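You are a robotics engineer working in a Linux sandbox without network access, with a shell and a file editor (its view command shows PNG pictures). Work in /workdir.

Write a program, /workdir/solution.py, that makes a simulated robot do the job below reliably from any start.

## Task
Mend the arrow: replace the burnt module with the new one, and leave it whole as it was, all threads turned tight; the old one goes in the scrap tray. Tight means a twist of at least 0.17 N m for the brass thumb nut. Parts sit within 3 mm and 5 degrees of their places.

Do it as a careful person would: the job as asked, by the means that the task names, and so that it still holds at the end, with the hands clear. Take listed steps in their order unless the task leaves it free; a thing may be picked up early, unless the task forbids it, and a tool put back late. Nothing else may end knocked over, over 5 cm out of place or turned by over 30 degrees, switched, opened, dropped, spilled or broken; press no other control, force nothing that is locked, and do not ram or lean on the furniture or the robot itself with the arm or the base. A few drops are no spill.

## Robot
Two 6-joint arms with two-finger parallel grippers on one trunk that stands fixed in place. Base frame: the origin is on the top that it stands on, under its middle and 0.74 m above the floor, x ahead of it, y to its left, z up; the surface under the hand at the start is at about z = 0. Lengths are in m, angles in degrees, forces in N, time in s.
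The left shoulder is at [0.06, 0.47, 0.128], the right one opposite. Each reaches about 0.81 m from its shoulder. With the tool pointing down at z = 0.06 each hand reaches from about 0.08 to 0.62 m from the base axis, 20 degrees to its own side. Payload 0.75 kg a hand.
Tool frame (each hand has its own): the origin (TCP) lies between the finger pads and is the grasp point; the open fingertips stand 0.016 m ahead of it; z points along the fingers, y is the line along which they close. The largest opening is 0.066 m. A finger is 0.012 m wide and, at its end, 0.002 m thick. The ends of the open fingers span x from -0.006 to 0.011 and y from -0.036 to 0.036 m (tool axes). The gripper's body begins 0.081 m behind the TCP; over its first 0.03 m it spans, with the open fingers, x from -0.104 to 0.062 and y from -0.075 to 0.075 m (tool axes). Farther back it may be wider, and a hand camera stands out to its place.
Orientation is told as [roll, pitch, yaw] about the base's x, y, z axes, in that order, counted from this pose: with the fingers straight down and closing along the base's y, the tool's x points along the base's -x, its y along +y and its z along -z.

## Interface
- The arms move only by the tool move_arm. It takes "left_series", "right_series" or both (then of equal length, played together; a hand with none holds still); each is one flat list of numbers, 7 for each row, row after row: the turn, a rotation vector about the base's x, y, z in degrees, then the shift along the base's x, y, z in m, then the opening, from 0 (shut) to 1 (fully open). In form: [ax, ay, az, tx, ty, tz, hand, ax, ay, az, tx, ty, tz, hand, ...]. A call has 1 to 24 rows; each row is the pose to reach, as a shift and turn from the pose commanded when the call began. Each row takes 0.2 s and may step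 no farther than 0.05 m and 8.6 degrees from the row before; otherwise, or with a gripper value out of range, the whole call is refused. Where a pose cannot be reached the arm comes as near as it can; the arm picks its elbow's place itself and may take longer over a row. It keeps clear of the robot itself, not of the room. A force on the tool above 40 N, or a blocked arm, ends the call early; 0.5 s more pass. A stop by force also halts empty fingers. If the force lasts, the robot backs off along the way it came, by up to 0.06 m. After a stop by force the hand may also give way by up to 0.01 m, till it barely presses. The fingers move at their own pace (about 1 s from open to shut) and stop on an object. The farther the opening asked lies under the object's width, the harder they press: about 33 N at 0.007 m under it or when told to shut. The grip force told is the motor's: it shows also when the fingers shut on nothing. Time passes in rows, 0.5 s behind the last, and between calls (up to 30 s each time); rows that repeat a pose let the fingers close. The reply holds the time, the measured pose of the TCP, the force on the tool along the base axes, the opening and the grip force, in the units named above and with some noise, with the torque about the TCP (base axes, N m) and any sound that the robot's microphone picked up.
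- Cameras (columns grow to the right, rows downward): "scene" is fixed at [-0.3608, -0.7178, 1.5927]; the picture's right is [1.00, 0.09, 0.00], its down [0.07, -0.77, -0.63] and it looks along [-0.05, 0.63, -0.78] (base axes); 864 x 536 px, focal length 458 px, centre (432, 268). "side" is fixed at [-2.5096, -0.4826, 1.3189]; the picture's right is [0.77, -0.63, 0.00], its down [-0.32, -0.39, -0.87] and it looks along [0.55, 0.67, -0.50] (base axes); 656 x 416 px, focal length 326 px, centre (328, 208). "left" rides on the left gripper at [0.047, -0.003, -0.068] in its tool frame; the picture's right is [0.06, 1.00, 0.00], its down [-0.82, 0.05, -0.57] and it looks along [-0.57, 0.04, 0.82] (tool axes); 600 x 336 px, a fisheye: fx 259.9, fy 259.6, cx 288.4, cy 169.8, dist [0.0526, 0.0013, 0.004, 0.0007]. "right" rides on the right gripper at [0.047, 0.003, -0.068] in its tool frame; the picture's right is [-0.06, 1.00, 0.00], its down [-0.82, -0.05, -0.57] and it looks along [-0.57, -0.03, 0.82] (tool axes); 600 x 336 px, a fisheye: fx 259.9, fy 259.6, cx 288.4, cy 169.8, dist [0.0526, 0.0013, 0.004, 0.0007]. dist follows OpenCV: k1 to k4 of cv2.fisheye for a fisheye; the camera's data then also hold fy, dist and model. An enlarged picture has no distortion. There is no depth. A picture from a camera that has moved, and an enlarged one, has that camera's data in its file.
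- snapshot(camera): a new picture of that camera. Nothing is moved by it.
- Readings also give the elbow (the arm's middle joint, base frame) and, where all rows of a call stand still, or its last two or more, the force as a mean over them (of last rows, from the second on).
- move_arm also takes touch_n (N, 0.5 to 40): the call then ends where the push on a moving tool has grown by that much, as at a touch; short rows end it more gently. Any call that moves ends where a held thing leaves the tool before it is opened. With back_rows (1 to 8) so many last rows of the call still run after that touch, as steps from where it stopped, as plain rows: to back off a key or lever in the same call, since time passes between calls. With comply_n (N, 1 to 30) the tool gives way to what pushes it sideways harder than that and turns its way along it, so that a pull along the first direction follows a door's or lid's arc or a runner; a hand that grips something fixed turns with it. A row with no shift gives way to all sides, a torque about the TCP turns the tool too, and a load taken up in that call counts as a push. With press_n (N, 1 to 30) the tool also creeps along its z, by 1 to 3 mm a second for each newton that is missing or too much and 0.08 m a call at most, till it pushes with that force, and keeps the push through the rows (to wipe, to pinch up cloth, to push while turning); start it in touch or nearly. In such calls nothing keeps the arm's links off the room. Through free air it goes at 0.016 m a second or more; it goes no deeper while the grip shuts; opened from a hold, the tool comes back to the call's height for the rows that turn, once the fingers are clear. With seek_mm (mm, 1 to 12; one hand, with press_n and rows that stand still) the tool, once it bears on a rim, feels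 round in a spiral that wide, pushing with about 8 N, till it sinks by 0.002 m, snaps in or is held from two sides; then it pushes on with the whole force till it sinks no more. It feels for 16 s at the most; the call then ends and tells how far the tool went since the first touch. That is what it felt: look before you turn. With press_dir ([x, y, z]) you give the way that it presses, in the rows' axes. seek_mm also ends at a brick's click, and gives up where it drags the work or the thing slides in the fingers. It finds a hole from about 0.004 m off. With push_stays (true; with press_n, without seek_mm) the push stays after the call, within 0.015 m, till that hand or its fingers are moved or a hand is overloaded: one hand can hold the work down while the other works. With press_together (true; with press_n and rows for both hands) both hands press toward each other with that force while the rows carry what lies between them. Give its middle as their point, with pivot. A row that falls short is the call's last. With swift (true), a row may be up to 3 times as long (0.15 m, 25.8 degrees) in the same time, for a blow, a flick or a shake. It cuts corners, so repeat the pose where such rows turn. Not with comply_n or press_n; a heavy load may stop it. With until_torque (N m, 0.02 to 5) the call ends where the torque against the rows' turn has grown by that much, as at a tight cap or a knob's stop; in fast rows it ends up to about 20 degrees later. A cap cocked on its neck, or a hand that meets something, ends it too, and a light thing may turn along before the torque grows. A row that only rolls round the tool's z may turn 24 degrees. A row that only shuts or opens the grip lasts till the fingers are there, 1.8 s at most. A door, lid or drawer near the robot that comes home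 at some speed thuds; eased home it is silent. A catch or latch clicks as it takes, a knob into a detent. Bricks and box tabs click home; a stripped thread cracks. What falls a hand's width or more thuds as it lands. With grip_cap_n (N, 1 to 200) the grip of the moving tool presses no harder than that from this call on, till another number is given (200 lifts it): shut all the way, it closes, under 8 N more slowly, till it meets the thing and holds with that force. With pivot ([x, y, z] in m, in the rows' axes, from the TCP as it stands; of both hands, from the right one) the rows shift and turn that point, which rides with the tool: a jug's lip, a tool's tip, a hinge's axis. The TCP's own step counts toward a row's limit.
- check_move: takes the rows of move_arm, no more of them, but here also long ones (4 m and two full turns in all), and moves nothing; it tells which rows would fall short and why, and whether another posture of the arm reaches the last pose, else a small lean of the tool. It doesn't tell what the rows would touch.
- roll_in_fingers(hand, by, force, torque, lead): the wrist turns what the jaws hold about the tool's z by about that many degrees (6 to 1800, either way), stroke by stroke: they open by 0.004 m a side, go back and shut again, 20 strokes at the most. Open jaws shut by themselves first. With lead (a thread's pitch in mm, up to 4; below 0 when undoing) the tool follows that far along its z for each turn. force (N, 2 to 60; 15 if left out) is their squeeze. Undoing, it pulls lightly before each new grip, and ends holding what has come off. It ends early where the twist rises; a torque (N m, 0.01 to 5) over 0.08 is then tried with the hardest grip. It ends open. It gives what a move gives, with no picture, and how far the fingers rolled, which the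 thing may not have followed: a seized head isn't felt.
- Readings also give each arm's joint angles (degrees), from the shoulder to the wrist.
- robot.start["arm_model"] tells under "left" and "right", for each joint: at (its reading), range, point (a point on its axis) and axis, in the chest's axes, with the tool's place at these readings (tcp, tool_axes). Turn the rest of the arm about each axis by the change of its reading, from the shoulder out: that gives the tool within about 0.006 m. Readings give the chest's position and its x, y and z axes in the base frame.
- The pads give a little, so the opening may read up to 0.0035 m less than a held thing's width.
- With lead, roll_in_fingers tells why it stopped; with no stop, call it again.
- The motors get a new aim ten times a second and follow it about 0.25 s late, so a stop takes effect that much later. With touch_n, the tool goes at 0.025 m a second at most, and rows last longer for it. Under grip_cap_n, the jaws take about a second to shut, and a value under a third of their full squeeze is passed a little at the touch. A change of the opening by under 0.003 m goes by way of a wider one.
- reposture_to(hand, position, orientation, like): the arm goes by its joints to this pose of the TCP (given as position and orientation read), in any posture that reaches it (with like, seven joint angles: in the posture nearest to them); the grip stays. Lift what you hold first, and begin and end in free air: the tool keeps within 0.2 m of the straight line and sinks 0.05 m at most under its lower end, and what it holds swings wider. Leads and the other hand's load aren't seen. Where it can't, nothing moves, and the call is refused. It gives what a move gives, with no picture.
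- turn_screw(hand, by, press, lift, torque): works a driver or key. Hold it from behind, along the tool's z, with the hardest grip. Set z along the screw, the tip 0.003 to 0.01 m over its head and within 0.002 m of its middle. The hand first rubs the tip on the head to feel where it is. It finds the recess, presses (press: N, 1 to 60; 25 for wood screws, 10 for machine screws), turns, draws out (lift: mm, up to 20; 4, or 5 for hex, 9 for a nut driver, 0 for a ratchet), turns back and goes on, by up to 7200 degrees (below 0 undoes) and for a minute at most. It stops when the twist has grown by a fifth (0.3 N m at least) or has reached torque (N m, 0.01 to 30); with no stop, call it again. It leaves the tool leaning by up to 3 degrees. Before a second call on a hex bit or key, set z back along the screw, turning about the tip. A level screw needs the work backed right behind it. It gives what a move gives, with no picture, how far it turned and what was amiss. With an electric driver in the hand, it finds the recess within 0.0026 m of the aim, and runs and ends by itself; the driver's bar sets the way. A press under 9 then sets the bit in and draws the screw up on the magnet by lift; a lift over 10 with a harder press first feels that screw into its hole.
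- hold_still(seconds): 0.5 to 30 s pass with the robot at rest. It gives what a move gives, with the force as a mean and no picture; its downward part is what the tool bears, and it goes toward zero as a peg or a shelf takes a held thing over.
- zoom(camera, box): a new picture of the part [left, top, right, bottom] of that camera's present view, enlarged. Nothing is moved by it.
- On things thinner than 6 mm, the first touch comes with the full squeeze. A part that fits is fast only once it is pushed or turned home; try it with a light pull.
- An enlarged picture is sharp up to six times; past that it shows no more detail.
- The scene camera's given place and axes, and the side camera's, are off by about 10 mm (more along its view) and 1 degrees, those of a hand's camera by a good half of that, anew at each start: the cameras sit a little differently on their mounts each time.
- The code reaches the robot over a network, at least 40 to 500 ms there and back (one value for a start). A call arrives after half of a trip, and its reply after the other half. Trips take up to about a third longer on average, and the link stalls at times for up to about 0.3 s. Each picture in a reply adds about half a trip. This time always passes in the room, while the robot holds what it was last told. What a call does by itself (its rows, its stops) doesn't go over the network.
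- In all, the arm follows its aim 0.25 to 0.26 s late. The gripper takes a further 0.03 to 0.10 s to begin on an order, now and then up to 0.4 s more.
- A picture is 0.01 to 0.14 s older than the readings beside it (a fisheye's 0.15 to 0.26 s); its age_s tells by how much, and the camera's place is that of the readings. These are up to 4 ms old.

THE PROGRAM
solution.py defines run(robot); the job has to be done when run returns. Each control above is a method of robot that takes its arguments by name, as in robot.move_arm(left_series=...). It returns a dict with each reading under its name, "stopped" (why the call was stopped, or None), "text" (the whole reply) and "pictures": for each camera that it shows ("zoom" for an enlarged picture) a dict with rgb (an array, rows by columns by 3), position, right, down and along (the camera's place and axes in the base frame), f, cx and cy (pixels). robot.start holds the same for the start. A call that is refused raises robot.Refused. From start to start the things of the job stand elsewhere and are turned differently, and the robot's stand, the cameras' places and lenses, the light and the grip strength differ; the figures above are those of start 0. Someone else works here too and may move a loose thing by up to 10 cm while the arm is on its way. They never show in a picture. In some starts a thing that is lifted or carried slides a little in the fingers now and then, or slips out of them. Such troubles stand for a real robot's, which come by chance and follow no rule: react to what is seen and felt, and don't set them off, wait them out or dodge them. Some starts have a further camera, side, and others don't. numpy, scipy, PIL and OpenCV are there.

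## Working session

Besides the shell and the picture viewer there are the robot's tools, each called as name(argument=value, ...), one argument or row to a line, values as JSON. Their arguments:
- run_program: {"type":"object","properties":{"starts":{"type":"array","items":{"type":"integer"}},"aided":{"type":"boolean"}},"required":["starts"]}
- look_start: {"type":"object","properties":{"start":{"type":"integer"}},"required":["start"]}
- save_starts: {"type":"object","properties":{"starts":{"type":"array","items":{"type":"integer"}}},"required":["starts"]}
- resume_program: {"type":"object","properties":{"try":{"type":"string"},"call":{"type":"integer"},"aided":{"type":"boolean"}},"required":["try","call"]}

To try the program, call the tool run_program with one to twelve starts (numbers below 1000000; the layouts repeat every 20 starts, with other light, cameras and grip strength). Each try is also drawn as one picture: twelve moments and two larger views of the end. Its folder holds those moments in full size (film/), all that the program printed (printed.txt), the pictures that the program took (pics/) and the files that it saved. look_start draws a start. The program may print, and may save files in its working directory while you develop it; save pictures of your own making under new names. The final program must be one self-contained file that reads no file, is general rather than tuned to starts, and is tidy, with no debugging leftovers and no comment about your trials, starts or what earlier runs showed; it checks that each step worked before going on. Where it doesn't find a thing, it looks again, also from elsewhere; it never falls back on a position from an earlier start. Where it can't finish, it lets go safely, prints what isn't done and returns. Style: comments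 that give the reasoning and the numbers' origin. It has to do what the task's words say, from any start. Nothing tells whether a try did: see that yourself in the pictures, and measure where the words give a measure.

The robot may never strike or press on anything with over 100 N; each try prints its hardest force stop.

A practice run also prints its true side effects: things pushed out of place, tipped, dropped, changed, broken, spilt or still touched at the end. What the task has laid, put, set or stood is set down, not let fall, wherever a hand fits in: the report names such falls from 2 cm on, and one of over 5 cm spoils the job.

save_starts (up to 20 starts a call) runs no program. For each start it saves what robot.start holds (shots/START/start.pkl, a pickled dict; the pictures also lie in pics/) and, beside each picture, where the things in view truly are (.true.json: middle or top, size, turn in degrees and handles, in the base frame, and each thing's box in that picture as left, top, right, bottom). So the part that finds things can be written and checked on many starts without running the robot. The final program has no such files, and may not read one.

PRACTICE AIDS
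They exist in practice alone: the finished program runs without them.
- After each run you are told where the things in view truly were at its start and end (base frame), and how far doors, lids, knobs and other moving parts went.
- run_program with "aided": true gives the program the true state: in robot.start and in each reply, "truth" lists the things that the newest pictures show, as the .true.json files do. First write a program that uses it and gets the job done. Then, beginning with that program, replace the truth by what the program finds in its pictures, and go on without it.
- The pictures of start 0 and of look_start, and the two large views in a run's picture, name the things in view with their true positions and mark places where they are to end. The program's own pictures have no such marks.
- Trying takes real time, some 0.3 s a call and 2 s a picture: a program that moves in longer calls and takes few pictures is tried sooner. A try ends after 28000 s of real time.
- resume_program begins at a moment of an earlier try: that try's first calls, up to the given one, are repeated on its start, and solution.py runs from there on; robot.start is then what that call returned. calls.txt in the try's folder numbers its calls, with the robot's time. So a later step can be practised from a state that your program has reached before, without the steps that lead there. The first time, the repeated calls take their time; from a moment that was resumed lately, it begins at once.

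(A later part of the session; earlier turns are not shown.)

```bash
cd /workdir/dev; cat e_job.py
```

```text
# ---------------------------------------------------------------- room to move

# The gripper as boxes, measured in the side camera's pictures: from and to along the tool's x,
# a finger's thickness or half the body's width, from and to behind the fingertips.
FINGER_BOXES = [(-3, 9, 6, 0, 12), (-10, 12, 12, 12, 25), (-17, 17, 18, 25, 45), (-26, 26, 25, 45, 85)]
BODY_BOXES = [(-20, 20, 75, 85, 112), (-32, 28, 35, 85, 140), (-40, 40, 40, 140, 230),      # rail, motor, wrist
              (25, 64, 12, 78, 102), (-116, -30, 24, 103, 145)]                             # two cameras
MAST = np.array([(0.05, 0.052), (0.06, 0.042), (0.10, 0.042), (0.11, 0.024)])       # its radius by height
SWEEP = grid([0.27], np.arange(0.36, -0.3, -0.13), [0.0])      # a picture from 0.2 m covers a strip 0.14 m wide
CRUISE = 0.06       # the tool's height on its way: fingers and load pass over all loose things, yet stay low


def gripper_boxes(pose, opening):
    boxes = [(x0, x1, way * (opening / MM + thick) / 2, thick, near, far) for x0, x1, thick, near, far in FINGER_BOXES for way in (1, -1)]
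    boxes += [(x0, x1, 0, 2 * half, near, far) for x0, x1, half, near, far in BODY_BOXES]
    return [(pose @ TIPS @ shift((x0 + x1) / 2, y, -far), np.array([x1 - x0, width, far - near]))
            for x0, x1, y, width, near, far in np.array(boxes) * MM]


def box_points(pose, size):
    """Points all over a box's surface, at most 12 mm apart."""
    points = grid(*[np.linspace(-1, 1, int(length / (12 * MM)) + 2) for length in size])
    return apply(pose, (points[abs(points).max(1) > 0.999] + [0, 0, 1]) * size / 2)


@lru_cache
def gripper_points(opening_mm):
    return np.vstack([box_points(*box) for box in gripper_boxes(np.eye(4), opening_mm * MM)])


def distance(points, boxes):
    """How far each point is from the nearest of the boxes; below zero inside one."""
    least = np.full(len(points), np.inf)
    for pose, size in boxes:
        beyond = abs(apply(inverse(pose @ shift(z=size[2] / 2)), points)) - size / 2
        least = np.minimum(least, np.linalg.norm(np.maximum(beyond, 0), axis=1) + np.minimum(beyond.max(1), 0))
    return least


class Bench:
    """What is known of the bench, and the ways of looking at it and of moving over it."""

    def __init__(self, robot):
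        self.robot, self.sounds = robot, []
        self.left, self.right = self.arms = Arm(robot, 'left', self.sounds), Arm(robot, 'right', self.sounds)
        self.left.other, self.right.other = self.right, self.left
        self.nut, self.hood, self.burnt = Nut(Board.NUT), Hood(Board.HOOD), BurntModule(Board.SOCKET)
        self.board, self.tray, self.new = Board(self.hood), Tray(), NewModule()
        self.parts = [self.nut, self.hood, self.burnt, self.new]
        self.bare = np.zeros(MAP.shape[:2], bool)       # where the bare bench has been seen
        # The leaflet leans back by 1 in 2 behind all the job's things; its foot is at least this far out.
        self.back = 0.36

    def boxes(self, but=None, hand=None):
        """All that is known to stand on the bench, but for one thing, and with a hand if one is named."""
        things = [thing for thing in [self.board, self.tray] + self.parts if thing.pose is not None and thing is not but]
        return [box for thing in things for box in thing.boxes()] + (gripper_boxes(hand.pose, hand.opening) if hand else [])

    def room(self, pose, opening, boxes, load=None, gain=1):
        """The least distance of a hand at that pose, and of its load (a box in the tool's frame), from bench,
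        mast, leaflet and boxes. At the fingertips, which have to come near, a distance counts `gain` times."""
        points = gripper_points(round(opening / MM))
        if load:
            points = np.vstack([points, box_points(*load)])
        world = apply(pose, points)
        x, y, z = world.T
        free = np.min([z, np.hypot(x, y) - np.interp(z, *MAST.T), 0.9 * (self.back + z / 2 - x), distance(world, boxes)], axis=0)
        return (free * (1 + (gain - 1) * ramp(points[:, 2], -0.03, 0.008))).min()

    def comfort(self, arm, pose, opening, boxes):
        """How well an arm can take a pose, as a length: its room, up to 22 mm, cut down near the end of
        its reach, near the stretched wrist and near the ends of the wrist's turns. Below zero it cannot."""
        q = arm.posture(pose)
        if q is None:
            return -1.0
        spare = min(q[2] - 22 * DEG, 2 * (abs(q[4]) - 8 * DEG), 110 * DEG - abs(q[3]), 2 * (170 * DEG - abs(q[5])))
        return min(22 * MM, spare / DEG * MM, self.room(pose, opening, boxes, gain=6))

    # ------------------------------------------------------------ moving

    def routes(self, arm, goal):
        """Ways to a goal as lists of stops, the low and direct ones first."""
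        def raised(pose, height):
            return shift(z=max(0.0, height - pose[2, 3])) @ pose

        start = arm.pose
        for height in (CRUISE, 0.075, 0.09, 0.12, 0.16):
            yield [raised(start, height), raised(goal, height), goal]
        spots = grid([0.2, 0.26, 0.32], np.arange(-0.32, 0.33, 0.08), [0.09, 0.16])
        detour = np.linalg.norm(spots - start[:3, 3], axis=1) + np.linalg.norm(spots - goal[:3, 3], axis=1)
        for spot in spots[np.argsort(detour)]:      # the hand turns at a spot on the way
            yield [raised(start, spot[2] - 0.02), frame(start[:3, :3], spot), frame(goal[:3, :3], spot),
                   raised(goal, spot[2] - 0.02), goal]
            yield [raised(start, spot[2] - 0.02), frame(goal[:3, :3], spot), raised(goal, spot[2] - 0.02), goal]

    def travel(self, arm, goal, opening=None):
        """Take a hand to a pose by a way that keeps it clear of everything."""
        boxes, load = self.boxes(arm.load, arm.other), arm.load and (arm.held, arm.load.size)
        widest = max(arm.opening, opening or 0)
        ends = [(pose, self.room(pose, widest, boxes, load) - 3 * MM) for pose in (arm.pose, goal)]
        wanted = (12 if arm.calibrated else 30) * MM      # free moves stray by up to 8 mm
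        best, best_path = -8 * MM, None
        for stops in self.routes(arm, goal):
            path, spare = [arm.q], 0.0
            try:
                for last, stop in zip([arm.pose] + stops, stops):
                    if apart(last, stop) > 1e-6:        # a pause at each stop, or the lag would cut the corner
                        leg = arm.line(path[-1], stop, 0.03 if apart(last, stop) > 0.06 else 0.012)
                        path += leg + leg[-1:] * 2
            except Trouble:
                continue
            for pose in (arm.pose_at(q) for a, b in zip(path, path[1:]) if a is not b for q in ((a + b) / 2, b)):
                needed = min(wanted, *(room + 0.3 * apart(pose, end) for end, room in ends))
                spare = min(spare, self.room(pose, widest, boxes, load) - needed)
                if spare <= best:
                    break
            if spare > best:
                best, best_path = spare, path
            if best == 0:
                break
        if best_path is None:
            raise Trouble(f'the {arm.side} hand has no clear way to {goal[:3, 3].round(3).tolist()}')
        if opening is not None:
            arm.grip = min(1.0, opening / FULL_OPENING)
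        arm.follow(best_path[1:] or best_path, wait=1)

    def withdraw(self, arm):
        """Take a hand out of the way, to a place ahead of its shoulder."""
        rest = shift(0.26, 0.95 * arm.shoulder[1], 0.22) @ DOWN
        if apart(arm.pose, rest) > 0.04:
            self.travel(arm, rest, FULL_OPENING)

    def viewpoint(self, arm, point, height, yaws=None, leans=(0, 20, 35, 45)):
        """Put a hand's camera over a point, leaning no more than its reach demands. Tells if it could."""
        heading = np.arctan2(*(arm.shoulder - point)[1::-1])
        if yaws is None:
            yaws = yaw_of(arm.pose @ DOWN) + np.array([0, 30, -30, 60, -60, 90, -90, 135, -135, 180]) * DEG
        self.withdraw(arm.other)
        for lean, yaw in product(leans, yaws):
            pose = leaning(point, heading, lean * DEG, yaw) @ shift(z=-height)
            if self.comfort(arm, pose, FULL_OPENING, self.boxes(arm.load, arm.other)) > 15 * MM:
                self.travel(arm, pose, None if arm.load else FULL_OPENING)
                return True
        return False

    def look_from_above(self, point, height, arms, yaws=None):
        """A picture of a point from whichever of the arms is nearer, or None if none gets there."""
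        for arm in sorted(arms, key=lambda arm: norm(point - arm.shoulder) - 0.12 * (arm is self.left)):
            if self.viewpoint(arm, point, height, yaws):
                view = arm.look()
                if arm.calibrated and not arm.load:
                    maps, seen = from_above(view, 0.0)
                    pale = (maps[LIGHT] > 0.45) & (maps[BLUE] < 0.15) & (maps[YELLOW] < 0.12) & (maps[RED] < 0.1)
                    seen &= np.linalg.norm(MAP - view.pose[:2, 3], axis=2) < view.pose[2, 3]
                    self.bare = np.where(seen, pale, self.bare)
                return view
        return None

    # ------------------------------------------------------------ seeing

    def record(self, thing, pose):
        thing.pose = pose
        if thing is self.board:
            for part in self.parts:
                if part.seat is not None:
                    part.pose = pose @ part.seat
        if thing in (self.board, self.tray, self.new):
            self.back = max(self.back, box_points(pose, thing.size)[:, 0].max() + 10 * MM)

    def laid_flat(self, thing, pose):
        """The nearest pose in which a thing lies flat on what is under it."""
        middle, floor = apply(pose, [0, 0, thing.size[2] / 2]), 0.0
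        for under, height in ((self.board, Board.size[2]), (self.tray, Tray.FLOOR), (self.hood, Hood.size[2])):
            if thing in self.parts and under is not thing and under.pose is not None:
                if (abs(apply(inverse(under.pose), middle)[:2]) < under.size[:2] / 2).all():
                    floor = max(floor, under.pose[2, 3] + height)
        up = abs(pose[2, :3]).argmax()
        axis = np.cross(pose[:3, up] * np.sign(pose[2, up]), [0, 0, 1])
        level = spin(*axis * np.arcsin(norm(axis)) / (norm(axis) + 1e-9)) @ frame(pose[:3, :3])
        return shift(*middle[:2], floor + thing.size[up] / 2) @ level @ shift(z=-thing.size[2] / 2)

    def in_tray(self, pose):
        x, y, z = apply(inverse(self.tray.pose) @ pose, [0, 0, Module.size[2] / 2])
        return abs(x) < Tray.size[0] / 2 - 10 * MM and abs(y) < Tray.size[1] / 2 - 10 * MM and z < 30 * MM

    def fit(self, view, thing, guess, pivot, freedom):
        if thing is self.burnt:
            thing.in_tray = self.in_tray(guess)
        hiders = [(part.pose, part.size) for part in self.parts if part is not thing and part.pose is not None]
        hiders = [box for box in hiders if distance(guess[None, :3, 3], [box])[0] > -3 * MM]    # not what encloses it
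        hiders += gripper_boxes(view.arm.other.pose, view.arm.other.opening)
        fit = locate([(view, thing.model)], guess, pivot, freedom, hiders)
        # A thing that is where it was expected needs less proof than one that is found anew.
        fit.likely, fit.sure = fit.share > 0.6 and fit.count > 20, fit.share > 0.7 and fit.count > thing.least
        return fit

    def measure(self, view, thing, guess, astray):
        """Fit a thing within some mm of a guess: lying flat or, failing that, propped up on something."""
        pivot, turn = shift(*apply(guess, [0, 0, thing.size[2] / 2])), astray * MM / max(thing.size) * 2 / DEG
        fit = self.fit(view, thing, self.laid_flat(thing, guess), pivot, amounts(astray, astray, 0.5, 0.2, 0.2, turn))
        if thing in self.parts and 0.3 < fit.share < 0.8:
            askew = self.fit(view, thing, guess, pivot, amounts(astray, astray, 5, 14, 14, turn))
            if askew.share > max(0.8, fit.share + 0.15) and askew.count > fit.count:
                return askew
        return fit

    def see(self, view, thing):
        """Measure a thing anew where it was; one on its seat goes by the board. Tells if it is there."""
        thing = thing if thing.seat is None else self.board
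        fit = self.measure(view, thing, thing.pose, 3)
        if fit.share < 0.75:
            wider = self.measure(view, thing, thing.pose, 10)
            fit = wider if wider.sure and wider.share > fit.share + 0.1 else fit
        if fit.likely:
            self.record(thing, fit.pose)
        return fit.likely

    def see_load(self, view):
        """Measure how a hand holds its load, which can slide and swivel between the pads."""
        arm, doubt, view.doubt = view.arm, view.doubt, np.zeros(6)
        pads = arm.pose @ shift(z=8 * MM)
        fit = self.fit(view, arm.load, arm.load.pose, pads, amounts(1.5, 0.7, 1.5, 0.7, 2, 0.7))
        if fit.share < 0.85:
            slid = self.fit(view, arm.load, arm.load.pose, pads, amounts(6, 1, 6, 2, 12, 2))
            fit = slid if slid.share > fit.share + 0.05 and slid.count >= fit.count else fit
        view.doubt = doubt
        if fit.likely:
            arm.load.pose, arm.held = fit.pose, inverse(arm.pose) @ fit.pose
        return fit.likely

    def candidates(self, view, thing):
        """Fits of a thing wherever the picture has its colours, the best first."""
        where = (MAP[..., 0] < self.back + 0.13) & (np.linalg.norm(MAP - view.pose[:2, 3], axis=2) < 1.3 * view.pose[2, 3])
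        fits = []
        for rest in thing.rests:
            if not any(fit.sure and fit.share > 0.85 for fit in fits):
                fits += [self.measure(view, thing, guess, 5) for guess in thing.guesses(view, where, rest)]
        return sorted((fit for fit in fits if fit.share > 0.4), key=lambda fit: -fit.share ** 2 * fit.count)

    def find(self, thing, arms=None):
        """Look for a thing where it was last seen, then round about there, then all over the bench.
        What looks like it from afar is looked at from near by. Returns the picture that shows it."""
        places, tried = [(point, 0.2, way * 90) for way in (1, -1) for point in SWEEP], []
        near = 0.16 if thing is self.board else 0.11
        if thing.pose is not None:
            at = thing.middle * [1, 1, 0]
            around = [(at + 0.08 * np.array([np.cos(t), np.sin(t), 0]), 0.15, None) for t in np.arange(4) * np.pi / 2]
            places = [(at, near, None), (at, 0.2, 90), (at, 0.2, -90)] + around + places
        while places:
            point, height, yaw = places.pop(0)
            yaws = None if yaw is None else (yaw + np.array([0, 30, -30, 180, 90, -90])) * DEG
            view = self.look_from_above(point, height, arms or self.arms, yaws)
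            if view is None:
                continue
            if thing.pose is not None and height == near and self.see(view, thing) and thing.faced(view):
                return view
            if thing.seat is not None:
                self.find(self.board, arms)
                places = [(thing.middle * [1, 1, 0], near, yaw) for yaw in (None, 0, 180)] * (not tried)
                tried.append(point)
                continue
            leads = []
            for fit in self.candidates(view, thing):
                middle = apply(fit.pose, [0, 0, thing.size[2] / 2]) * [1, 1, 0]
                if fit.sure and (thing is self.board or height == near and norm(middle - point) < 0.05):
                    self.record(thing, fit.pose)
                    if thing.faced(view):
                        return view
                # Each likely spot gets two close looks, from different sides because of glare.
                earlier = sum(norm(middle - spot) < 0.03 for spot in tried)
                if earlier < 3 and all(norm(middle - lead[0]) > 0.03 for lead in leads):
                    tried.append(middle)
                    leads.append((middle, near, yaw_of(view.arm.pose @ DOWN) / DEG + 120 if earlier or height == near else None))
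            places = leads + places
        raise Trouble(f'the {thing.name} is nowhere to be seen')

    # ------------------------------------------------------------ calibration

    def calibrate(self, sightings):
        """Fit the joints' zero errors, and the board's place, to sightings of the board lying level."""
        board = self.laid_flat(self.board, self.board.pose)

        def misses(x):
            level, offsets, rows = board @ flat(*x[12:]), dict(zip(self.arms, (x[:6], x[6:12]))), []
            for view, seen, sigma in sightings:
                camera = view.arm.kinematics(view.q + offsets[view.arm])[0] @ view.arm.mount
                rows.append(gap(inverse(level) @ camera @ seen, np.eye(4)) / sigma)
            # The wrist's joints are read some degrees wrong, the big joints less.
            return np.r_[np.concatenate(rows), x[:12] / np.tile([3, 3.6, 3.6, 9, 9, 9], 2) / DEG, x[12:] / [0.1, 0.1, 1]]

        x = least_squares(misses, np.r_[self.left.offset, self.right.offset, 0, 0, 0], loss='soft_l1', x_scale=0.01).x
        self.left.offset, self.right.offset = x[:6], x[6:12]
        self.record(self.board, board @ flat(*x[12:]))

    def mount_camera(self, arm):
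        """Measure where a camera sits on its hand, from the fingers in its pictures."""
        pictures, told = [(View(self.robot.start['pictures'][arm.side]), self.robot.start[arm.side + '_opening'])], arm.mount
        for point in sorted(SWEEP, key=lambda point: abs(point[1] - 0.4 * arm.shoulder[1]))[:3]:
            if self.viewpoint(arm, point, 0.2):
                pictures = [(arm.look(), arm.opening), (arm.look([135, 30, 465, 336]), arm.opening)] + pictures[-1:]
                arm.mount, fit = find_mount(pictures, told)
                if fit.share > 0.6:
                    return
        raise Trouble(f'the {arm.side} camera does not show its fingers clearly')

    def calibrate_arm(self, arm, sightings):
        """Sight the board from several postures: (place along it, height, lean, turn against it)."""
        self.mount_camera(arm)
        whites = []
        for x, height, lean, turn in ((0.02, 0.16, 10, 90), (0.075, 0.11, 0, -90), (-0.02, 0.11, 25, 45), (0.06, 0.1, 30, 135),
                                      (0.05, 0.13, 15, 0), (0.0, 0.15, 20, -45), (0.06, 0.12, 10, 90), (0.03, 0.14, 25, -135)):
            if self.board.pose is None:
                self.find(self.board, [arm])
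            yaws = yaw_of(self.board.pose) + (turn + np.array([0, 180, 30, -30])) * DEG
            if not self.viewpoint(arm, apply(self.board.pose, [x, 0, 0]), height, yaws, (lean, 35, 45)):
                continue
            view = arm.look()
            view.doubt = amounts(4, 4, 4, 1, 1, 1) if whites else view.doubt
            fit = self.measure(view, self.board, self.board.pose, 2)
            if not fit.sure:
                fit = next(iter(self.candidates(view, self.board)), fit)
                if fit.sure and norm(gap(fit.pose, self.board.pose)[:2]) > (0.015 if whites else 0.045):
                    raise Moved('the sign was moved')
            if fit.sure:
                sigma = np.hypot(np.sqrt(np.diag(fit.covariance)), amounts(0.5, 0.5, 0.5, 0.15, 0.15, 0.15))
                sightings.append((view, inverse(view.pose) @ fit.pose, sigma))
                whites.append(view.white)
                self.calibrate(sightings)
            if len(whites) == 4:
                arm.white, arm.calibrated = np.median(whites, axis=0), True
                return
        raise Trouble(f'the {arm.side} camera does not show the sign clearly')

    def survey(self):
        self.withdraw(self.right)
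        for attempt in range(3):
            try:
                sightings = []
                for arm in self.arms:
                    if not arm.calibrated or attempt:
                        self.calibrate_arm(arm, sightings)
                break
            except Moved:
                self.board.pose = None
        views = [self.look_from_above(point, 0.2, self.arms, np.array([90, -90, 60, -60]) * DEG) for point in SWEEP[::-1]]
        for thing in (self.tray, self.new):
            fits = [fit for view in views if view for fit in self.candidates(view, thing)[:1]]
            if fits:
                thing.pose = max(fits, key=lambda fit: fit.share * fit.count).pose
            self.find(thing)
```

```bash
cd /workdir/dev; head -c 29000 f_steps.py
```

```text
# ---------------------------------------------------------------- the job

LEANS = (0, 15, -15, 30, -30, 40, -40)      # of a grasp, about the line along which the fingers close
SPREAD = 20 * MM                            # open fingers stand this much wider than what they take
TURN = 2 * np.pi
TIGHT = 0.17                                # N m, as the task gives it


class Job(Bench):

    # ------------------------------------------------------------ handling

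    def free_places(self, thing, near, arm):
        """Points on the bare bench with room for a thing and the fingers round it. The first are
        near a given point, within an arm's easy reach, and not where the right hand holds the sign."""
        gaps = cv2.distanceTransform(self.bare.astype(np.uint8), cv2.DIST_L2, 5)[::10, ::10].ravel() * CELL
        points = np.pad(MAP[::10, ::10].reshape(-1, 2), ((0, 0), (0, 1)))
        clear = np.min([gaps, distance(points, self.boxes(thing)), self.back - points[:, 0], np.hypot(*points.T[:2]) - 0.1], axis=0)
        needed = max(norm(thing.size[:2]) / 2 + 15 * MM, 45 * MM)
        reach = np.linalg.norm(points - arm.shoulder * [1, 1, 0], axis=1)
        cost = np.linalg.norm(points - near * [1, 1, 0], axis=1) + 3 * np.maximum(abs(reach - 0.38) - 0.14, 0)
        cost += 8 * np.maximum(needed - clear, 0)
        if self.burnt.seat is not None:
            cost += 2 * np.maximum(0.12 - np.linalg.norm(points - apply(self.board.pose, [0.19, 0, 0]), axis=1), 0)
        chosen = []
        for i in np.argsort(cost):
            if clear[i] > needed - 12 * MM and all(norm(points[i] - point) > 0.035 for point in chosen) and len(chosen) < 10:
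                chosen.append(points[i])
        return chosen

    def parking(self, thing, near, arm, turn=np.eye(4)):
        """Poses for a thing on the bare bench, tipped by `turn` from the way it lies now."""
        lying = turn @ frame(self.laid_flat(thing, thing.pose)[:3, :3])
        points = box_points(lying, thing.size)
        lying = shift(*-points.mean(0)[:2], -points[:, 2].min()) @ lying
        return [shift(*point) @ spin(z=yaw * DEG) @ lying for point in self.free_places(thing, near, arm)
                for yaw in (0, 45, -45, 90, -90, 135, -135, 180)]

    def best_place(self, arm, grasp, width, places, boxes, limit=1.0):
        """The place at which an arm is most at ease with that grasp; early ones are preferred."""
        best = (0.0, None)
        for rank, place in enumerate(places):
            cost = rank * 0.1 * MM
            if min(limit, 22 * MM) - cost <= best[0]:
                break
            best = max(best, (min(limit, self.comfort(arm, place @ grasp, width + SPREAD, boxes)) - cost, place), key=lambda b: b[0])
        return best

    def plan(self, thing, places, arms, leans):
        """The arm, grasp and width that serve best to take a thing to one of these places, or None."""
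        boxes, best, choice = self.boxes(thing), 3 * MM, None
        for arm in arms:
            for grasp, width, cost in thing.grasps(leans):
                if 22 * MM - cost > best and (limit := self.comfort(arm, thing.pose @ grasp, width + SPREAD, boxes)) - cost > best:
                    score = self.best_place(arm, grasp, width, places, boxes, limit)[0] - cost
                    if score > best:
                        best, choice = score, (arm, grasp, width)
        return choice

    def approach(self, arm, thing, grasp, width):
        """Bring the open fingers round a thing, looking again at each stage: someone may move it."""
        planned = thing.pose
        over = box_points(planned, thing.size)[:, 2].max() - (planned @ grasp @ TIPS)[2, 3] + 12 * MM
        self.travel(arm, shift(z=over + 8 * MM) @ planned @ grasp, width + SPREAD)
        for height in (over, 0.0, 0.0):
            if not self.see(arm.look(), thing) or apart(thing.pose, planned) > 20 * MM:
                raise Moved(f'the {thing.name} was moved')
            goal = shift(z=height) @ thing.pose @ grasp
            if abs(goal[2, 3] - arm.pose[2, 3]) > 4 * MM:
                arm.move(goal, 3 * MM)
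            arm.settle(goal, *((2 * MM, 3 * MM) if height else (0.8 * MM, 1.5 * MM)))

    def grip(self, arm, thing, width):
        arm.set_grip(0, thing.squeeze)
        if not -4 * MM < arm.opening - width < 2 * MM:      # the pads give by up to 3.5 mm
            found = arm.opening
            arm.set_grip(width + SPREAD)
            raise Trouble(f'the fingers shut to {found / MM:.0f} mm on the {thing.name}')
        arm.load, arm.held, arm.width = thing, inverse(arm.pose) @ thing.pose, width

    def pick(self, thing, arm, grasp, width):
        self.withdraw(arm.other)
        self.approach(arm, thing, grasp, width)
        self.grip(arm, thing, width)
        on_sign, thing.seat = thing is self.hood and thing.pose[2, 3] > 6 * MM, None
        arm.rise(47 * MM if on_sign else 20 * MM, 3 * MM)       # the hood has to clear the stud
        self.see_load(arm.look())
        return arm

    def let_go(self, arm):
        arm.ease()
        arm.set_grip(arm.width + SPREAD)

    def put_down(self, arm, places):
        """Set the load down at one of these places, and rise clear of it."""
        thing = arm.load
        place = self.best_place(arm, inverse(arm.held), arm.width, places, self.boxes(thing))[1]
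        if place is None:
            raise Trouble(f'the {arm.side} hand reaches no place for the {thing.name}')
        self.travel(arm, shift(z=30 * MM) @ place @ inverse(arm.held))
        self.lower_onto(arm, place)

    def lower_onto(self, arm, place):
        thing = arm.load
        self.see_load(arm.look())
        goal = place @ inverse(arm.held)
        arm.move(shift(z=6 * MM) @ goal)
        arm.set_down(arm.pose[2, 3] - goal[2, 3])
        self.let_go(arm)
        thing.pose = self.laid_flat(thing, thing.pose)
        arm.rise(max(thing.size) if not thing.upright else 35 * MM)
        return self.see(arm.look(), thing)

    def take(self, thing, places, arms, leans):
        """Get a thing into a hand that can put it at one of the places. If it lies on its side, or
        out of those hands' reach, either hand first sets it down in a better way."""
        for _ in range(6):
            if thing.seat is None or not self.see(self.left.look(), thing):
                self.find(thing)
            on_board = apply(inverse(self.board.pose), thing.middle)
            if thing is self.nut and norm(on_board[:2] - Board.NUT[:2, 3]) < 4 * MM:
                return self.unscrew()
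            if isinstance(thing, Module) and norm(on_board - apply(Board.SOCKET, [0, 0, Module.size[2] / 2])) < 4 * MM:
                return self.pull_out(thing)
            right_way = thing.upright or thing is self.burnt
            if right_way and (choice := self.plan(thing, places(), arms, leans)):
                return self.pick(thing, *choice)
            turn = np.eye(4)
            if not right_way:       # tipped by 72 degrees it falls onto the next face by itself
                up = self.laid_flat(thing, thing.pose)[:3]
                turn = spin(*72 * DEG * (up[:, 1] if up[2, 2] < -0.5 else np.cross(up[:, 2], [0, 0, 1])))
            near = thing.middle if thing is not self.burnt else self.tray.middle
            halfway = self.parking(thing, near, arms[0], turn)
            if not (choice := self.plan(thing, halfway, self.arms, LEANS)):
                break
            self.put_down(self.pick(thing, *choice), halfway)
        raise Trouble(f'the {thing.name} cannot be gripped where it lies')

    def recover(self):
        """After a mishap: stop pushing, let go of what is still fast on the sign, and rise clear."""
        for arm in self.arms:
            arm.ease()
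            if arm.load and arm.load.seat is not None:
                self.let_go(arm)
            if arm.pose[2, 3] < 0.075:
                arm.rise(30 * MM, 4 * MM)
        for part in self.parts:
            if part.seat is None and part.pose is not None and all(arm.load is not part for arm in self.arms):
                part.pose = self.laid_flat(part, part.pose)

    def bring(self, thing, places, put, arms, leans=LEANS):
        """Take a thing and have `put` set it in its place and check it there. After a slip, a
        thing that was moved or a check that failed, it is looked for and taken again."""
        for attempt in range(8):
            try:
                if attempt:
                    self.recover()
                holder = next((arm for arm in self.arms if arm.load is thing), None)
                if holder and holder not in arms:
                    self.put_down(holder, self.parking(thing, thing.middle, arms[0]))
                return put(holder if holder in arms else self.take(thing, places, arms, leans))
            except Trouble as trouble:
                print(f'Trying again: {trouble}.')
        raise Trouble(f'the {thing.name} would not go into its place')

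    def park(self, thing):
        def places():
            return self.parking(thing, apply(self.board.pose, Board.HOOD[:3, 3]), self.left)

        self.bring(thing, places, lambda arm: self.put_down(arm, places()), self.arms)

    def over_seat(self, arm, seat):
        """How far the load is from its seat, along and about the board's axes, or None if they do not show.
        Both are measured in the same picture, so the arm's errors drop out."""
        view = arm.look()
        if self.see_load(view) and self.see(view, self.board):
            return gap(inverse(self.board.pose) @ arm.pose @ arm.held, seat)
        return None

    def align(self, arm, seat, height, within):
        """Hold the load that high over its seat. Returns the height at which it came to rest."""
        for _ in range(6):
            over = self.over_seat(arm, seat)
            if over is None:
                arm.rise(20 * MM)
                self.find(self.board, [arm])
                raise Moved(f'the {arm.load.name} and its seat do not show as they did')
            miss = over - [0, 0, height, 0, 0, 0]
            if norm(miss[:2]) < within and abs(miss[2]) < 2.6 * MM and norm(miss[3:]) < 1.6 * DEG:
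                break
            goal = self.board.pose @ shift(z=height) @ seat @ inverse(arm.held)
            if norm(miss[:3]) > 5 * MM:
                arm.move(goal, 3 * MM)
            arm.settle(goal, 0.75 * within, 2 * MM, arm.held)
        return over[2]

    def lower_into(self, arm, seat, clear, first_touch):
        """Bring the load over its seat, `clear` above it, and down; it may touch from `first_touch` on."""
        self.travel(arm, self.board.pose @ shift(z=clear) @ seat @ inverse(arm.held))
        self.align(arm, seat, clear, 2 * MM)
        arm.set_down(self.align(arm, seat, first_touch + 4 * MM, 0.8 * MM))

    def off_seat(self, view, thing, seat, freedom):
        """How far a part is from its seat, along and about the board's axes; None if it does not show there."""
        if not self.see(view, self.board):
            return None
        view.doubt = np.zeros(6)
        fit = self.fit(view, thing, self.board.pose @ seat, self.board.pose @ seat, freedom)
        return gap(inverse(self.board.pose) @ fit.pose, seat) if fit.likely else None

    def leave_seated(self, arm, seat):
        """Let go of the load, rise, and see that it sits on its seat."""
        thing = arm.load
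        self.let_go(arm)
        arm.rise(32 * MM, 4 * MM)
        off = self.off_seat(arm.look(), thing, seat, amounts(1, 1, 2, 2, 2, 2))
        if off is None or norm(off[:2]) > 2.5 * MM or off[2] > 1.8 * MM or norm(off[3:]) > 4 * DEG:
            raise Trouble(f'the {thing.name} does not sit on its seat')
        thing.seat, thing.pose = seat, self.board.pose @ seat

    # ------------------------------------------------------------ the nut

    def nut_grasp(self, angle):
        """The left hand's grasp of the nut on the stud, in the board's frame, with the last joint at that angle."""
        arm, grasp = self.left, Board.NUT @ shift(z=21 * MM) @ DOWN
        for yaw in (0, np.pi):
            if (q := arm.posture(self.board.pose @ grasp @ spin(z=yaw))) is not None:
                turned = arm.pose_at(q + ROLL * (angle - q[5]))
                return inverse(self.board.pose) @ turned
        raise Trouble('the left hand does not reach the stud')

    def stroke(self):
        """The longest turn of the last joint that has room over the stud: (start, end) for undoing."""
        angles, boxes = np.arange(-145, 146, 10) * DEG, self.boxes(self.nut)
        free = [self.room(self.board.pose @ self.nut_grasp(angle), 45 * MM, boxes, gain=6) > 12 * MM for angle in angles]
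        ends = np.flatnonzero(np.diff(np.r_[0, free, 0])).reshape(-1, 2)
        if not len(ends) or np.diff(ends).max() < 6:
            raise Trouble('the hand has no room to turn the nut')
        first, last = ends[np.diff(ends).argmax()]
        ccw = self.left.axes[5] @ self.left.home[:3, 2] < 0
        return (angles[first], angles[last - 1])[::1 if ccw else -1]

    def regrip_nut(self, angle):
        """Open, turn back to that angle, centre on the stud and grip. Returns the nut's height over its seat."""
        arm, nut = self.left, self.nut
        if arm.load:
            self.let_go(arm)
        arm.roll(angle - arm.q[5])
        arm.ease()
        off = self.off_seat(arm.look(), nut, nut.seat, amounts(0.5, 0.5, 1.5, 0.5, 0.5, 0.1))
        if off is None:
            nut.seat = None
            raise Moved('the thumb nut does not show on the stud')
        nut.seat = shift(z=off[2]) @ nut.seat
        self.record(self.board, self.board.pose)
        height = nut.seat[2, 3] - Board.NUT[2, 3]
        arm.settle(self.board.pose @ shift(z=height) @ self.nut_grasp(arm.q[5]))
        self.grip(arm, nut, Nut.size[0])
        return height

    def unscrew(self):
        """Turn the nut off the stud, stroke by stroke, and end with it in the left hand."""
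        arm, nut = self.left, self.nut
        risen = np.clip((inverse(self.board.pose @ Board.NUT) @ nut.pose)[2, 3], 0, Nut.THREAD)
        nut.seat = shift(z=risen) @ Board.NUT
        self.find(nut, [arm])
        start, end = self.stroke()
        self.approach(arm, nut, inverse(Board.NUT) @ self.nut_grasp(start), Nut.size[0])
        for _ in range(int(12 * TURN / abs(end - start))):
            height = self.regrip_nut(start)
            if height < 0.3 * MM:       # pressed onto the bench, the loose sign stays put while the nut breaks free
                arm.press(5)
                arm.roll(np.sign(end - start) * 40 * DEG, 4 * DEG)
                arm.ease()
            arm.roll(end - arm.q[5])
            # A nut that has come free drops back by a pitch at each turn, so the last turns are counted.
            risen = (height if height < Nut.THREAD - 1.7 * MM else max(risen, height)) + Nut.PITCH * abs(end - start) / TURN
            if risen > Nut.THREAD + 0.6 * MM:
                arm.ease()
                held = arm.pose
                arm.rise(7 * MM, 2 * MM)
                over = self.over_seat(arm, Board.NUT)
                if over is not None and over[2] > Nut.THREAD + 1.5 * MM:        # the sign has stayed behind
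                    nut.seat = None
                    arm.rise(8 * MM, 2 * MM)
                    return arm
                arm.move(held, 2 * MM)
        raise Trouble('the thumb nut does not come off the stud')

    def screw_down(self, start, end):
        """Run the nut down the stud and tighten it. Returns the greatest twist."""
        arm, way, span = self.left, np.sign(end - start), abs(end - start)
        running, pulls = [arm.torque[2]], []
        for _ in range(int(12 * TURN / span) + 4):
            height = self.regrip_nut(start)
            easy = min(span, (height - 0.7 * MM) / Nut.PITCH * TURN)       # heights are good to about 0.3 mm
            if easy > 0 and not pulls:
                if arm.roll(way * easy, until_torque=0.15):
                    raise Trouble('the thumb nut binds before it is down')
                running.append(arm.torque[2])
            # Once the nut bears, the twist builds up within 20 degrees. Then the pads slip, and would
            # walk off the nut if the stroke went on for long; so it ends after 50 degrees.
            twists = []
            while way * (end - arm.q[5]) > 10 * DEG and len(twists) < 5:
                if not twists and pulls or len(twists) == 1 and not pulls:
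                    arm.press(5)
                arm.roll(way * 10 * DEG, 4 * DEG)
                twist = arm.torque[2] - np.median(running)      # the joint's own friction shows in the reading
                if twists or pulls or twist > 0.1:
                    twists.append(twist)
            if max(twists, default=0) > 0.15:
                pulls.append(max(twists))
            if len(pulls) > 3 or len(pulls) > 1 and max(pulls) > 1.5 * TIGHT:
                return max(pulls)
        raise Trouble('the thumb nut does not come tight')

    # ------------------------------------------------------------ the steps

    def undo_nut(self):
        self.park(self.nut)

    def lift_hood(self):
        self.park(self.hood)

    def tray_places(self):
        lying = frame(self.laid_flat(self.burnt, self.burnt.pose)[:3, :3])
        points = box_points(lying, Module.size)
        middle = shift(*self.tray.middle[:2] - points.mean(0)[:2], Tray.FLOOR - points[:, 2].min())
        return [middle @ shift(*points.mean(0)[:2]) @ spin(z=yaw * DEG) @ shift(*-points.mean(0)[:2]) @ lying
                for yaw in sorted(range(-180, 180, 20), key=abs)]

    def plan_pull(self, module):
        """A grasp of the module in the socket for the left hand, and a pose in which the shut right hand presses on the
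        board's end beside it, both in the board's frame. The hands lean apart to make room for each other."""
        board, boxes, best, choice = self.board.pose, self.boxes(module), 4 * MM, None
        holds = []
        for y, heading, yaw in product((-0.03, -0.05, 0.0, 0.05), (-45, 0, 45), range(0, 360, 45)):
            hold = leaning([0.108, y, Board.size[2]], heading * DEG, 35 * DEG, (heading + yaw) * DEG) @ inverse(TIPS)
            ease = self.comfort(self.right, board @ shift(z=9 * MM) @ hold, 0, boxes + module.boxes())
            if ease > best:
                holds.append((ease, hold))
        for grasp, width, _ in module.grasps((30, -30, 20, -20)):
            poses = [shift(z=height) @ module.pose @ grasp for height in (0, 30 * MM)]
            ease = min(self.comfort(self.left, pose, width + SPREAD, boxes) for pose in poses)
            if width > Module.size[0] or ease <= best:
                continue
            if module is self.burnt and self.best_place(self.left, grasp, width, self.tray_places(), boxes)[1] is None:
                ease -= 8 * MM
            for limit, hold in holds:
                if min(ease, limit) > best:
                    other = gripper_boxes(board @ hold, 0)
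                    score = min(ease, limit, *(self.room(pose, width + SPREAD, other, gain=2) for pose in poses))
                    if score > best:
                        best, choice = score, (grasp, hold)
        if choice is None:
            raise Trouble('the two hands have no room beside each other on the sign')
        return choice

    def pull_out(self, module):
        """The socket holds a module harder than the sign weighs, so the right hand holds the sign down."""
        left, right = self.arms
        turned = abs(yaw_of(inverse(self.board.pose) @ module.pose)) > np.pi / 2
        module.seat = Board.SOCKET @ spin(z=np.pi * turned)
        self.record(self.board, self.board.pose)
        grasp, hold = self.plan_pull(module)
        self.withdraw(left)
        self.travel(right, self.board.pose @ shift(z=45 * MM) @ hold, 0)
        try:
            for height in (20 * MM, 10 * MM):
                if not self.see(right.look(), self.board):
                    raise Moved('the sign was moved')
                right.move(self.board.pose @ shift(z=height) @ hold)
                right.settle(self.board.pose @ shift(z=height) @ hold, 1.5 * MM, 3 * MM)
            right.set_down(right.pose[2, 3] - (self.board.pose @ hold)[2, 3] - 4 * MM)     # a corner of the tip touches first
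            right.press(15)
            right.pressing = True
            self.approach(left, module, grasp, Module.size[0])
            self.grip(left, module, Module.size[0])
            seated = left.pose[2, 3]
            for force in range(2, 21, 2):
                left.press(-force)
                if left.pose[2, 3] - seated > 6 * MM:       # the socket is 5 mm deep
                    break
            else:
                raise Trouble(f'the {module.name} stays in the socket')
            module.seat = None
            left.ease()
            left.rise(seated + 22 * MM - left.pose[2, 3], 3 * MM)
            self.see_load(left.look())
        except Trouble:
            left.ease()
            raise
        finally:
            right.ease()
            right.move(shift(z=10 * MM) @ right.pose @ shift(z=-25 * MM))
            self.withdraw(right)
        return left

    def scrap_module(self):
        def put(arm):
            place = self.best_place(arm, inverse(arm.held), arm.width, self.tray_places(), self.boxes(self.burnt))[1]
            if place is None:
                self.put_down(arm, self.parking(self.burnt, self.tray.middle, arm.other))
                return put(self.take(self.burnt, self.tray_places, self.arms, LEANS))
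            self.travel(arm, shift(z=45 * MM) @ place @ inverse(arm.held))
            planned = self.tray.pose
            if not self.see(arm.look(), self.tray):
                self.find(self.tray)
            if apart(self.tray.pose, planned) > 12 * MM:
                raise Moved('the scrap tray was moved')
            if not self.lower_onto(arm, place):
                self.find(self.burnt)
            if not self.in_tray(self.burnt.pose):
                raise Trouble('the burnt module is not in the scrap tray')

        self.bring(self.burnt, self.tray_places, put, self.arms)

    def fit_module(self):
        def put(arm):
            self.sounds.clear()
            self.lower_into(arm, Board.SOCKET, 20 * MM, 5 * MM)
            for force in (8, 14, 20):
                if 'snap' not in self.sounds:
                    arm.press(force)
            if 'snap' not in self.sounds and (over := self.over_seat(arm, Board.SOCKET)) is not None and over[2] > 1 * MM:
                raise Trouble('the new module has not snapped home')
            self.leave_seated(arm, Board.SOCKET)

        self.bring(self.new, lambda: [self.board.pose @ Board.SOCKET], put, [self.left])

    def fit_hood(self):
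        def put(arm):
            self.lower_into(arm, Board.HOOD, 47 * MM, 7 * MM)
            arm.press(6)
            if (over := self.over_seat(arm, Board.HOOD)) is not None and over[2] > 2 * MM:
                raise Trouble('the hood has not gone all the way down')
            self.leave_seated(arm, Board.HOOD)

        self.bring(self.hood, lambda: [self.board.pose @ Board.HOOD], put, [self.left])

    def fit_nut(self):
        free = shift(z=Nut.THREAD) @ Board.NUT

        def put(arm):
            end, start = self.stroke()
            self.lower_into(arm, free @ spin(z=yaw_of(self.nut_grasp(start) @ arm.held)), 16 * MM, 1 * MM)
            arm.roll(end - arm.q[5], until_torque=0.15)
            over = self.over_seat(arm, free)
            if over is not None and (norm(over[:2]) > 2.5 * MM or over[2] > 0.3 * MM):
                raise Trouble("the thumb nut stands on the stud's end")
            self.nut.seat = shift(z=-0.8 * MM) @ free
            twist = self.screw_down(start, end)
            self.leave_seated(arm, Board.NUT)
            return twist

        def places():
            return [self.board.pose @ free @ spin(z=yaw * DEG) for yaw in range(0, 360, 45)]

        twist = self.bring(self.nut, places, put, [self.left], (0,))
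        if twist < TIGHT:
            raise Trouble(f'the fingers slip on the thumb nut at a twist of {twist:.2f} N m')

    def clear_hands(self):
        for arm in self.arms:
            self.withdraw(arm)

    def give_up(self):
        """Set down whatever the hands hold, and take them away."""
        with suppress(Trouble, self.robot.Refused):
            self.recover()
        for arm in self.arms:
            with suppress(Trouble, self.robot.Refused):
                if arm.load:
                    self.put_down(arm, self.parking(arm.load, arm.load.middle, arm))
            with suppress(Trouble, self.robot.Refused):
                if arm.load:        # with no free place in reach, it goes down where it is
                    arm.set_down(arm.load.middle[2] - apply(self.laid_flat(arm.load, arm.load.pose), [0, 0, arm.load.size[2] / 2])[2])
                    self.let_go(arm)
                    arm.rise(40 * MM)
                self.withdraw(arm)


STEPS = [(Job.survey, 'finding the things'), (Job.undo_nut, 'taking off the thumb nut'), (Job.lift_hood, 'taking off the hood'),
         (Job.scrap_module, 'putting the burnt module in the scrap tray'), (Job.fit_module, 'fitting the new module'),
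         (Job.fit_hood, 'putting the hood back'), (Job.fit_nut, 'tightening the thumb nut'), (Job.clear_hands, 'clearing the hands')]


def run(robot):
    job = Job(robot)
    for done, (step, _) in enumerate(STEPS):
        try:
            step(job)
        except (Trouble, robot.Refused) as trouble:
            job.give_up()
            print(f'Stopped: {trouble}. Not done:', '; '.join(words for _, words in STEPS[done:]) + '.')
            return
    print('The arrow is mended.')
```

```bash
cd /workdir/dev; tail -c +29001 f_steps.py; echo ------; cat devwrap.py; cat off.py lib.py showfit.py refit.py
```

```text
------


# ======== dev only
import pickle as _pk, time as _tm, traceback as _tb, sys as _sys
np.set_printoptions(suppress=True,linewidth=220,precision=2)
U=np.array([1000]*3+[57.3]*3)
RESUME=None; UNTIL=99; VERBOSE=1
#CFG
class Logged:
    def __init__(s,robot):
        s._r=robot; s.start=robot.start; s.Refused=robot.Refused; s.log=[('start',{},s._pack(robot.start))]; s.views=[]
    def _pack(s,r):
        o={k:v for k,v in r.items() if k!='pictures'}
        o['pictures']={c:{k:(cv2.imencode('.png',v)[1] if k=='rgb' else v) for k,v in p.items()} for c,p in r.get('pictures',{}).items() if c not in('scene','side')}
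        return o
    def __getattr__(s,n):
        f=getattr(s._r,n)
        def g(**kw):
            r=f(**kw); s.log.append((n,kw,s._pack(r)))
            if r.get('stopped'): P('  STOP',r['stopped'])
            if r.get('heard'): P('  HEARD',r['heard'])
            return r
        return g
_R=None
def P(*a): print(f'[{len(_R.log)-1}]',*a)
def ps(T): return 'None' if T is None else f'({T[0,3]*1000:.1f},{T[1,3]*1000:.1f},{T[2,3]*1000:.1f},y{yaw_of(T)/DEG:.1f},t{np.degrees(np.arccos(np.clip(abs(T[2,2]),0,1))):.1f})'
def _wrap(cls,name,show):
    f=getattr(cls,name)
    def g(self,*a,**k):
        t=_tm.process_time(); r=f(self,*a,**k); m=show(self,r,*a,**k); t=_tm.process_time()-t
        if m: P(m,f'<{t:.0f}s>' if t>3 else '')
        return r
    setattr(cls,name,g)
def _fit(s,r,view,thing,guess,pivot,freedom):
    _R.views.append(dict(call=view.call,side=view.arm.side,pose=view.pose,mount=view.arm.mount,opening=view.opening,white=view.white,thing=thing.name,hooded=s.hood.seat is not None,attrs={k:v for k,v in thing.__dict__.items() if k in('in_tray',)},guess=guess,fit=r.pose,share=r.share,count=r.count,doubt=view.doubt,pivot=pivot,freedom=freedom,hiders=[(p.pose,p.size) for p in s.parts if p is not thing and p.pose is not None]))
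    if r.share>.4 or VERBOSE>1: return f'  fit#{len(_R.views)-1} {thing.name} {r.share:.2f}/{r.count} {ps(r.pose)} d={gap(r.pose,guess)*U} s={np.sqrt(np.linalg.eigvalsh(r.covariance[:3,:3]).max())*1000:.1f}'
def _look(s,r,*a,**k): r.call=len(_R.log)-1; r.opening=s.opening
_wrap(Arm,'look',_look); _wrap(Bench,'fit',_fit)
_wrap(Bench,'travel',lambda s,r,arm,goal,*a,**k:f'travel {arm.side} {ps(goal@DOWN)} miss {gap(arm.pose,goal)*U} q {(arm.q/DEG).round()} sag {(arm.command-arm.q-arm.lead)/DEG}')
_wrap(Arm,'settle',lambda s,r,goal,*a,**k:f'  settle {gap(s.pose@TIPS,goal@TIPS)*U}')
_wrap(Arm,'set_down',lambda s,r,d:f'  set_down {d*1000:.1f} -> {ps(s.pose@DOWN)} F {s.force} load {ps(s.load.pose) if s.load else None}')
_wrap(Arm,'press',lambda s,r,f,*a,**k:f'  press {s.side} {f} -> {ps(s.pose@DOWN)} F {s.force} other {s.other.force}')
_wrap(Arm,'roll',lambda s,r,f,*a,**k:f'  roll {f/DEG:.0f} -> {ps(s.pose@DOWN)} J6 {s.q[5]/DEG:.1f} lead {s.lead[5]/DEG:.2f} F {s.force} T {s.torque} op {s.opening}' if s.load else None)
_wrap(Bench,'calibrate',lambda s,r,S:f'calib {s.left.offset/DEG} {s.right.offset/DEG} board {ps(s.board.pose)}')
_wrap(Bench,'mount_camera',lambda s,r,arm:f'mount {arm.mount[:3,3]*1000}')
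_wrap(Bench,'find',lambda s,r,t,*a,**k:f'FOUND {t.name} {ps(t.pose)} back {s.back:.3f}')
_wrap(Bench,'see_load',lambda s,r,v:f'  held {r} {gap(inverse(DOWN)@v.arm.held,np.eye(4))[:3]*1000} tilt {np.degrees(np.arccos(abs(v.arm.held[2,2]))):.1f}')
_wrap(Job,'grip',lambda s,r,arm,t,*a,**k:f'GRIP {t.name} {arm.side} {arm.opening} {ps(arm.pose@DOWN)}')
_wrap(Job,'plan',lambda s,r,t,pl,*a,**k:f'plan {t.name} {len(pl)} places -> '+(f'{r[0].side} {ps(r[1]@DOWN)}' if r else 'None'))
_wrap(Job,'plan_pull',lambda s,r,m:f'plan_pull {ps(r[0]@DOWN)} {r[0][:3,2]} hold {ps(r[1]@TIPS@DOWN)} {r[1][:3,2]}')
_wrap(Job,'off_seat',lambda s,r,v,t,*a:f'  off_seat {t.name} {None if r is None else r*U}')
_wrap(Job,'regrip_nut',lambda s,r,*a:f'  nut height {r*1000:.2f} board {ps(s.board.pose)}')
_wrap(Job,'over_seat',lambda s,r,arm,seat:f'  over_seat {None if r is None else r*U}')
_wrap(Job,'screw_down',lambda s,r,*a:f'TWIST {r:.2f}')
_wrap(Job,'stroke',lambda s,r:f'stroke {np.array(r)/DEG}')
_THINGS=('board','tray','new','nut','hood','burnt')
def _state(j):
    name=lambda t: next((n for n in _THINGS if getattr(j,n) is t),None)
    return dict(job={k:v for k,v in j.__dict__.items() if k not in _THINGS+('robot','left','right','arms','parts','sounds')},things={n:{k:v for k,v in getattr(j,n).__dict__.items() if k!='hood'} for n in _THINGS},
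        arms=[({k:v for k,v in a.__dict__.items() if k not in('robot','other','load','sounds')},name(a.load)) for a in j.arms])
def _restore(robot,st):
    j=_Job.__new__(_Job); j.__dict__.update(st['job']); j.robot=robot; j.sounds=[]
    for n,c in zip(_THINGS,(Board,Tray,NewModule,Nut,Hood,BurntModule)): t=c.__new__(c); t.__dict__.update(st['things'][n]); setattr(j,n,t)
    j.board.hood=j.hood
    j.parts=[j.nut,j.hood,j.burnt,j.new]; arms=[]
    for d,l in st['arms']:
        a=Arm.__new__(Arm); a.__dict__.update(d); a.robot=robot; a.sounds=j.sounds; a.load=getattr(j,l) if l else None; arms.append(a)
    j.left,j.right=j.arms=tuple(arms); j.left.other,j.right.other=j.right,j.left
    return j
def truth():
    for n,k,r in _R.log[::-1]:
        if r.get('truth'): return [(t['name'][:9],t['centre'],t['yaw'],t['tilt']) for t in r['truth'] if 'centre' in t and 'neon' not in t['name'] and 'leaf' not in t['name']]
_Job=Job
def _mk(robot):
    return _restore(robot,_pk.load(open(f'/workdir/runs/{RESUME[0]}/step{RESUME[1]}.pkl','rb'))) if RESUME else _Job(robot)
def _step(i,f):
    def g(job):
        if RESUME and i<=RESUME[1] or i>UNTIL: return
        P('=====',f.__name__)
        try: f(job)
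        except Exception: _tb.print_exc(file=_sys.stdout); raise
        _pk.dump(_state(job),open(f'step{i}.pkl','wb')); P('CHECKPOINT',i,f.__name__,truth() or '')
    return g
_run=run
def run(robot):
    global _R,STEPS,Job
    _R=Logged(robot); S=STEPS; STEPS=[(_step(i,f),w) for i,(f,w) in enumerate(S)]; Job=_mk
    try: _run(_R)
    finally: Job=_Job; STEPS=S; _pk.dump(_R.log,open('log.pkl','wb')); _pk.dump(_R.views,open('fits.pkl','wb'))
import glob,os,pickle
for f in ('a_base','b_vision','c_things','d_arm','e_job','f_steps','dbg'): exec(open('/workdir/dev/'+f+'.py').read())
_w=open('/workdir/dev/devwrap.py').read()
exec(_w[_w.index('_THINGS='):_w.index('def truth')]); exec(_w[_w.index('def ps('):_w.index('def _wrap')]); _Job=Job
U=np.array([1000]*3+[57.3]*3)
def state(run,step):
    d=glob.glob(f'/workdir/runs/{run}*')[0]
    return _restore(None,pickle.load(open(f'{d}/step{step}.pkl','rb')))
for f in ('a_base','b_vision','c_things','d_arm','dbg'): exec(open('/workdir/dev/'+f+'.py').read())
import pickle
class Fake:
    def __init__(s,L): s.start=L[0][2]
def cmds(L,side):
    A=Arm(Fake(L),side); C=frame(DOWN[:3,:3],A.pose[:3,3]); out=[]
    for i,(n,kw,r) in enumerate(L):
        if n=='move_arm' and kw.get(side+'_series'):
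            s=np.array(kw[side+'_series']).reshape(-1,7)
            C=frame(spin(*s[-1,:3]*DEG)[:3,:3]@C[:3,:3],C[:3,3]+s[-1,3:6])
            q0=A.q; A.read(r); qc=A.joints_for(C,A.q)
            out.append((i,q0,A.q,qc,r))
    return out
exec(open('/workdir/dev/lib.py').read())
import sys,glob,os
run=os.path.basename(glob.glob(f'/workdir/runs/{sys.argv[1]}*')[0])
L=readlog(run); F=pickle.load(open(f'/workdir/runs/{run}/fits.pkl','rb')); ims=[]
for i in sys.argv[2:]:
    f=F[int(i)]; v=fitview(L,f); hid=[b for b in f['hiders']]
    ims.append(crop_overlay(v,f['fit'],thing_of(f),text=f"#{i} c{f['call']} {f['thing']} {f['share']:.2f}/{f['count']}"))
save('fit',tile(ims,3))
exec(open('/workdir/dev/lib.py').read())
import sys,glob,os
U=np.array([1000]*3+[57.3]*3)
run=os.path.basename(glob.glob(f'/workdir/runs/{sys.argv[1]}*')[0])
L=readlog(run); F=pickle.load(open(f'/workdir/runs/{run}/fits.pkl','rb')); ims=[]
for i in sys.argv[2:]:
    f=F[int(i)]; v=fitview(L,f); th=thing_of(f)
    hid=[b for b in f['hiders'] if not (abs(apply(inverse(b[0]@shift(z=b[1][2]/2)),f['guess'][:3,3]))-b[1]/2).max()<-.003]
    r=locate([(v,th.model)],f['guess'],f['pivot'],f['freedom'],hid)
    print(i,f['thing'],f"{f['share']:.2f}/{f['count']} -> {r.share:.2f}/{r.count}",gap(r.pose,f['fit'])*U)
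    ims.append(crop_overlay(v,r.pose,th,text=f"#{i} c{f['call']} {f['thing']} {r.share:.2f}/{r.count}",hidden_by=hid))
save('fit',tile(ims,3 if len(ims)<10 else 4))
```

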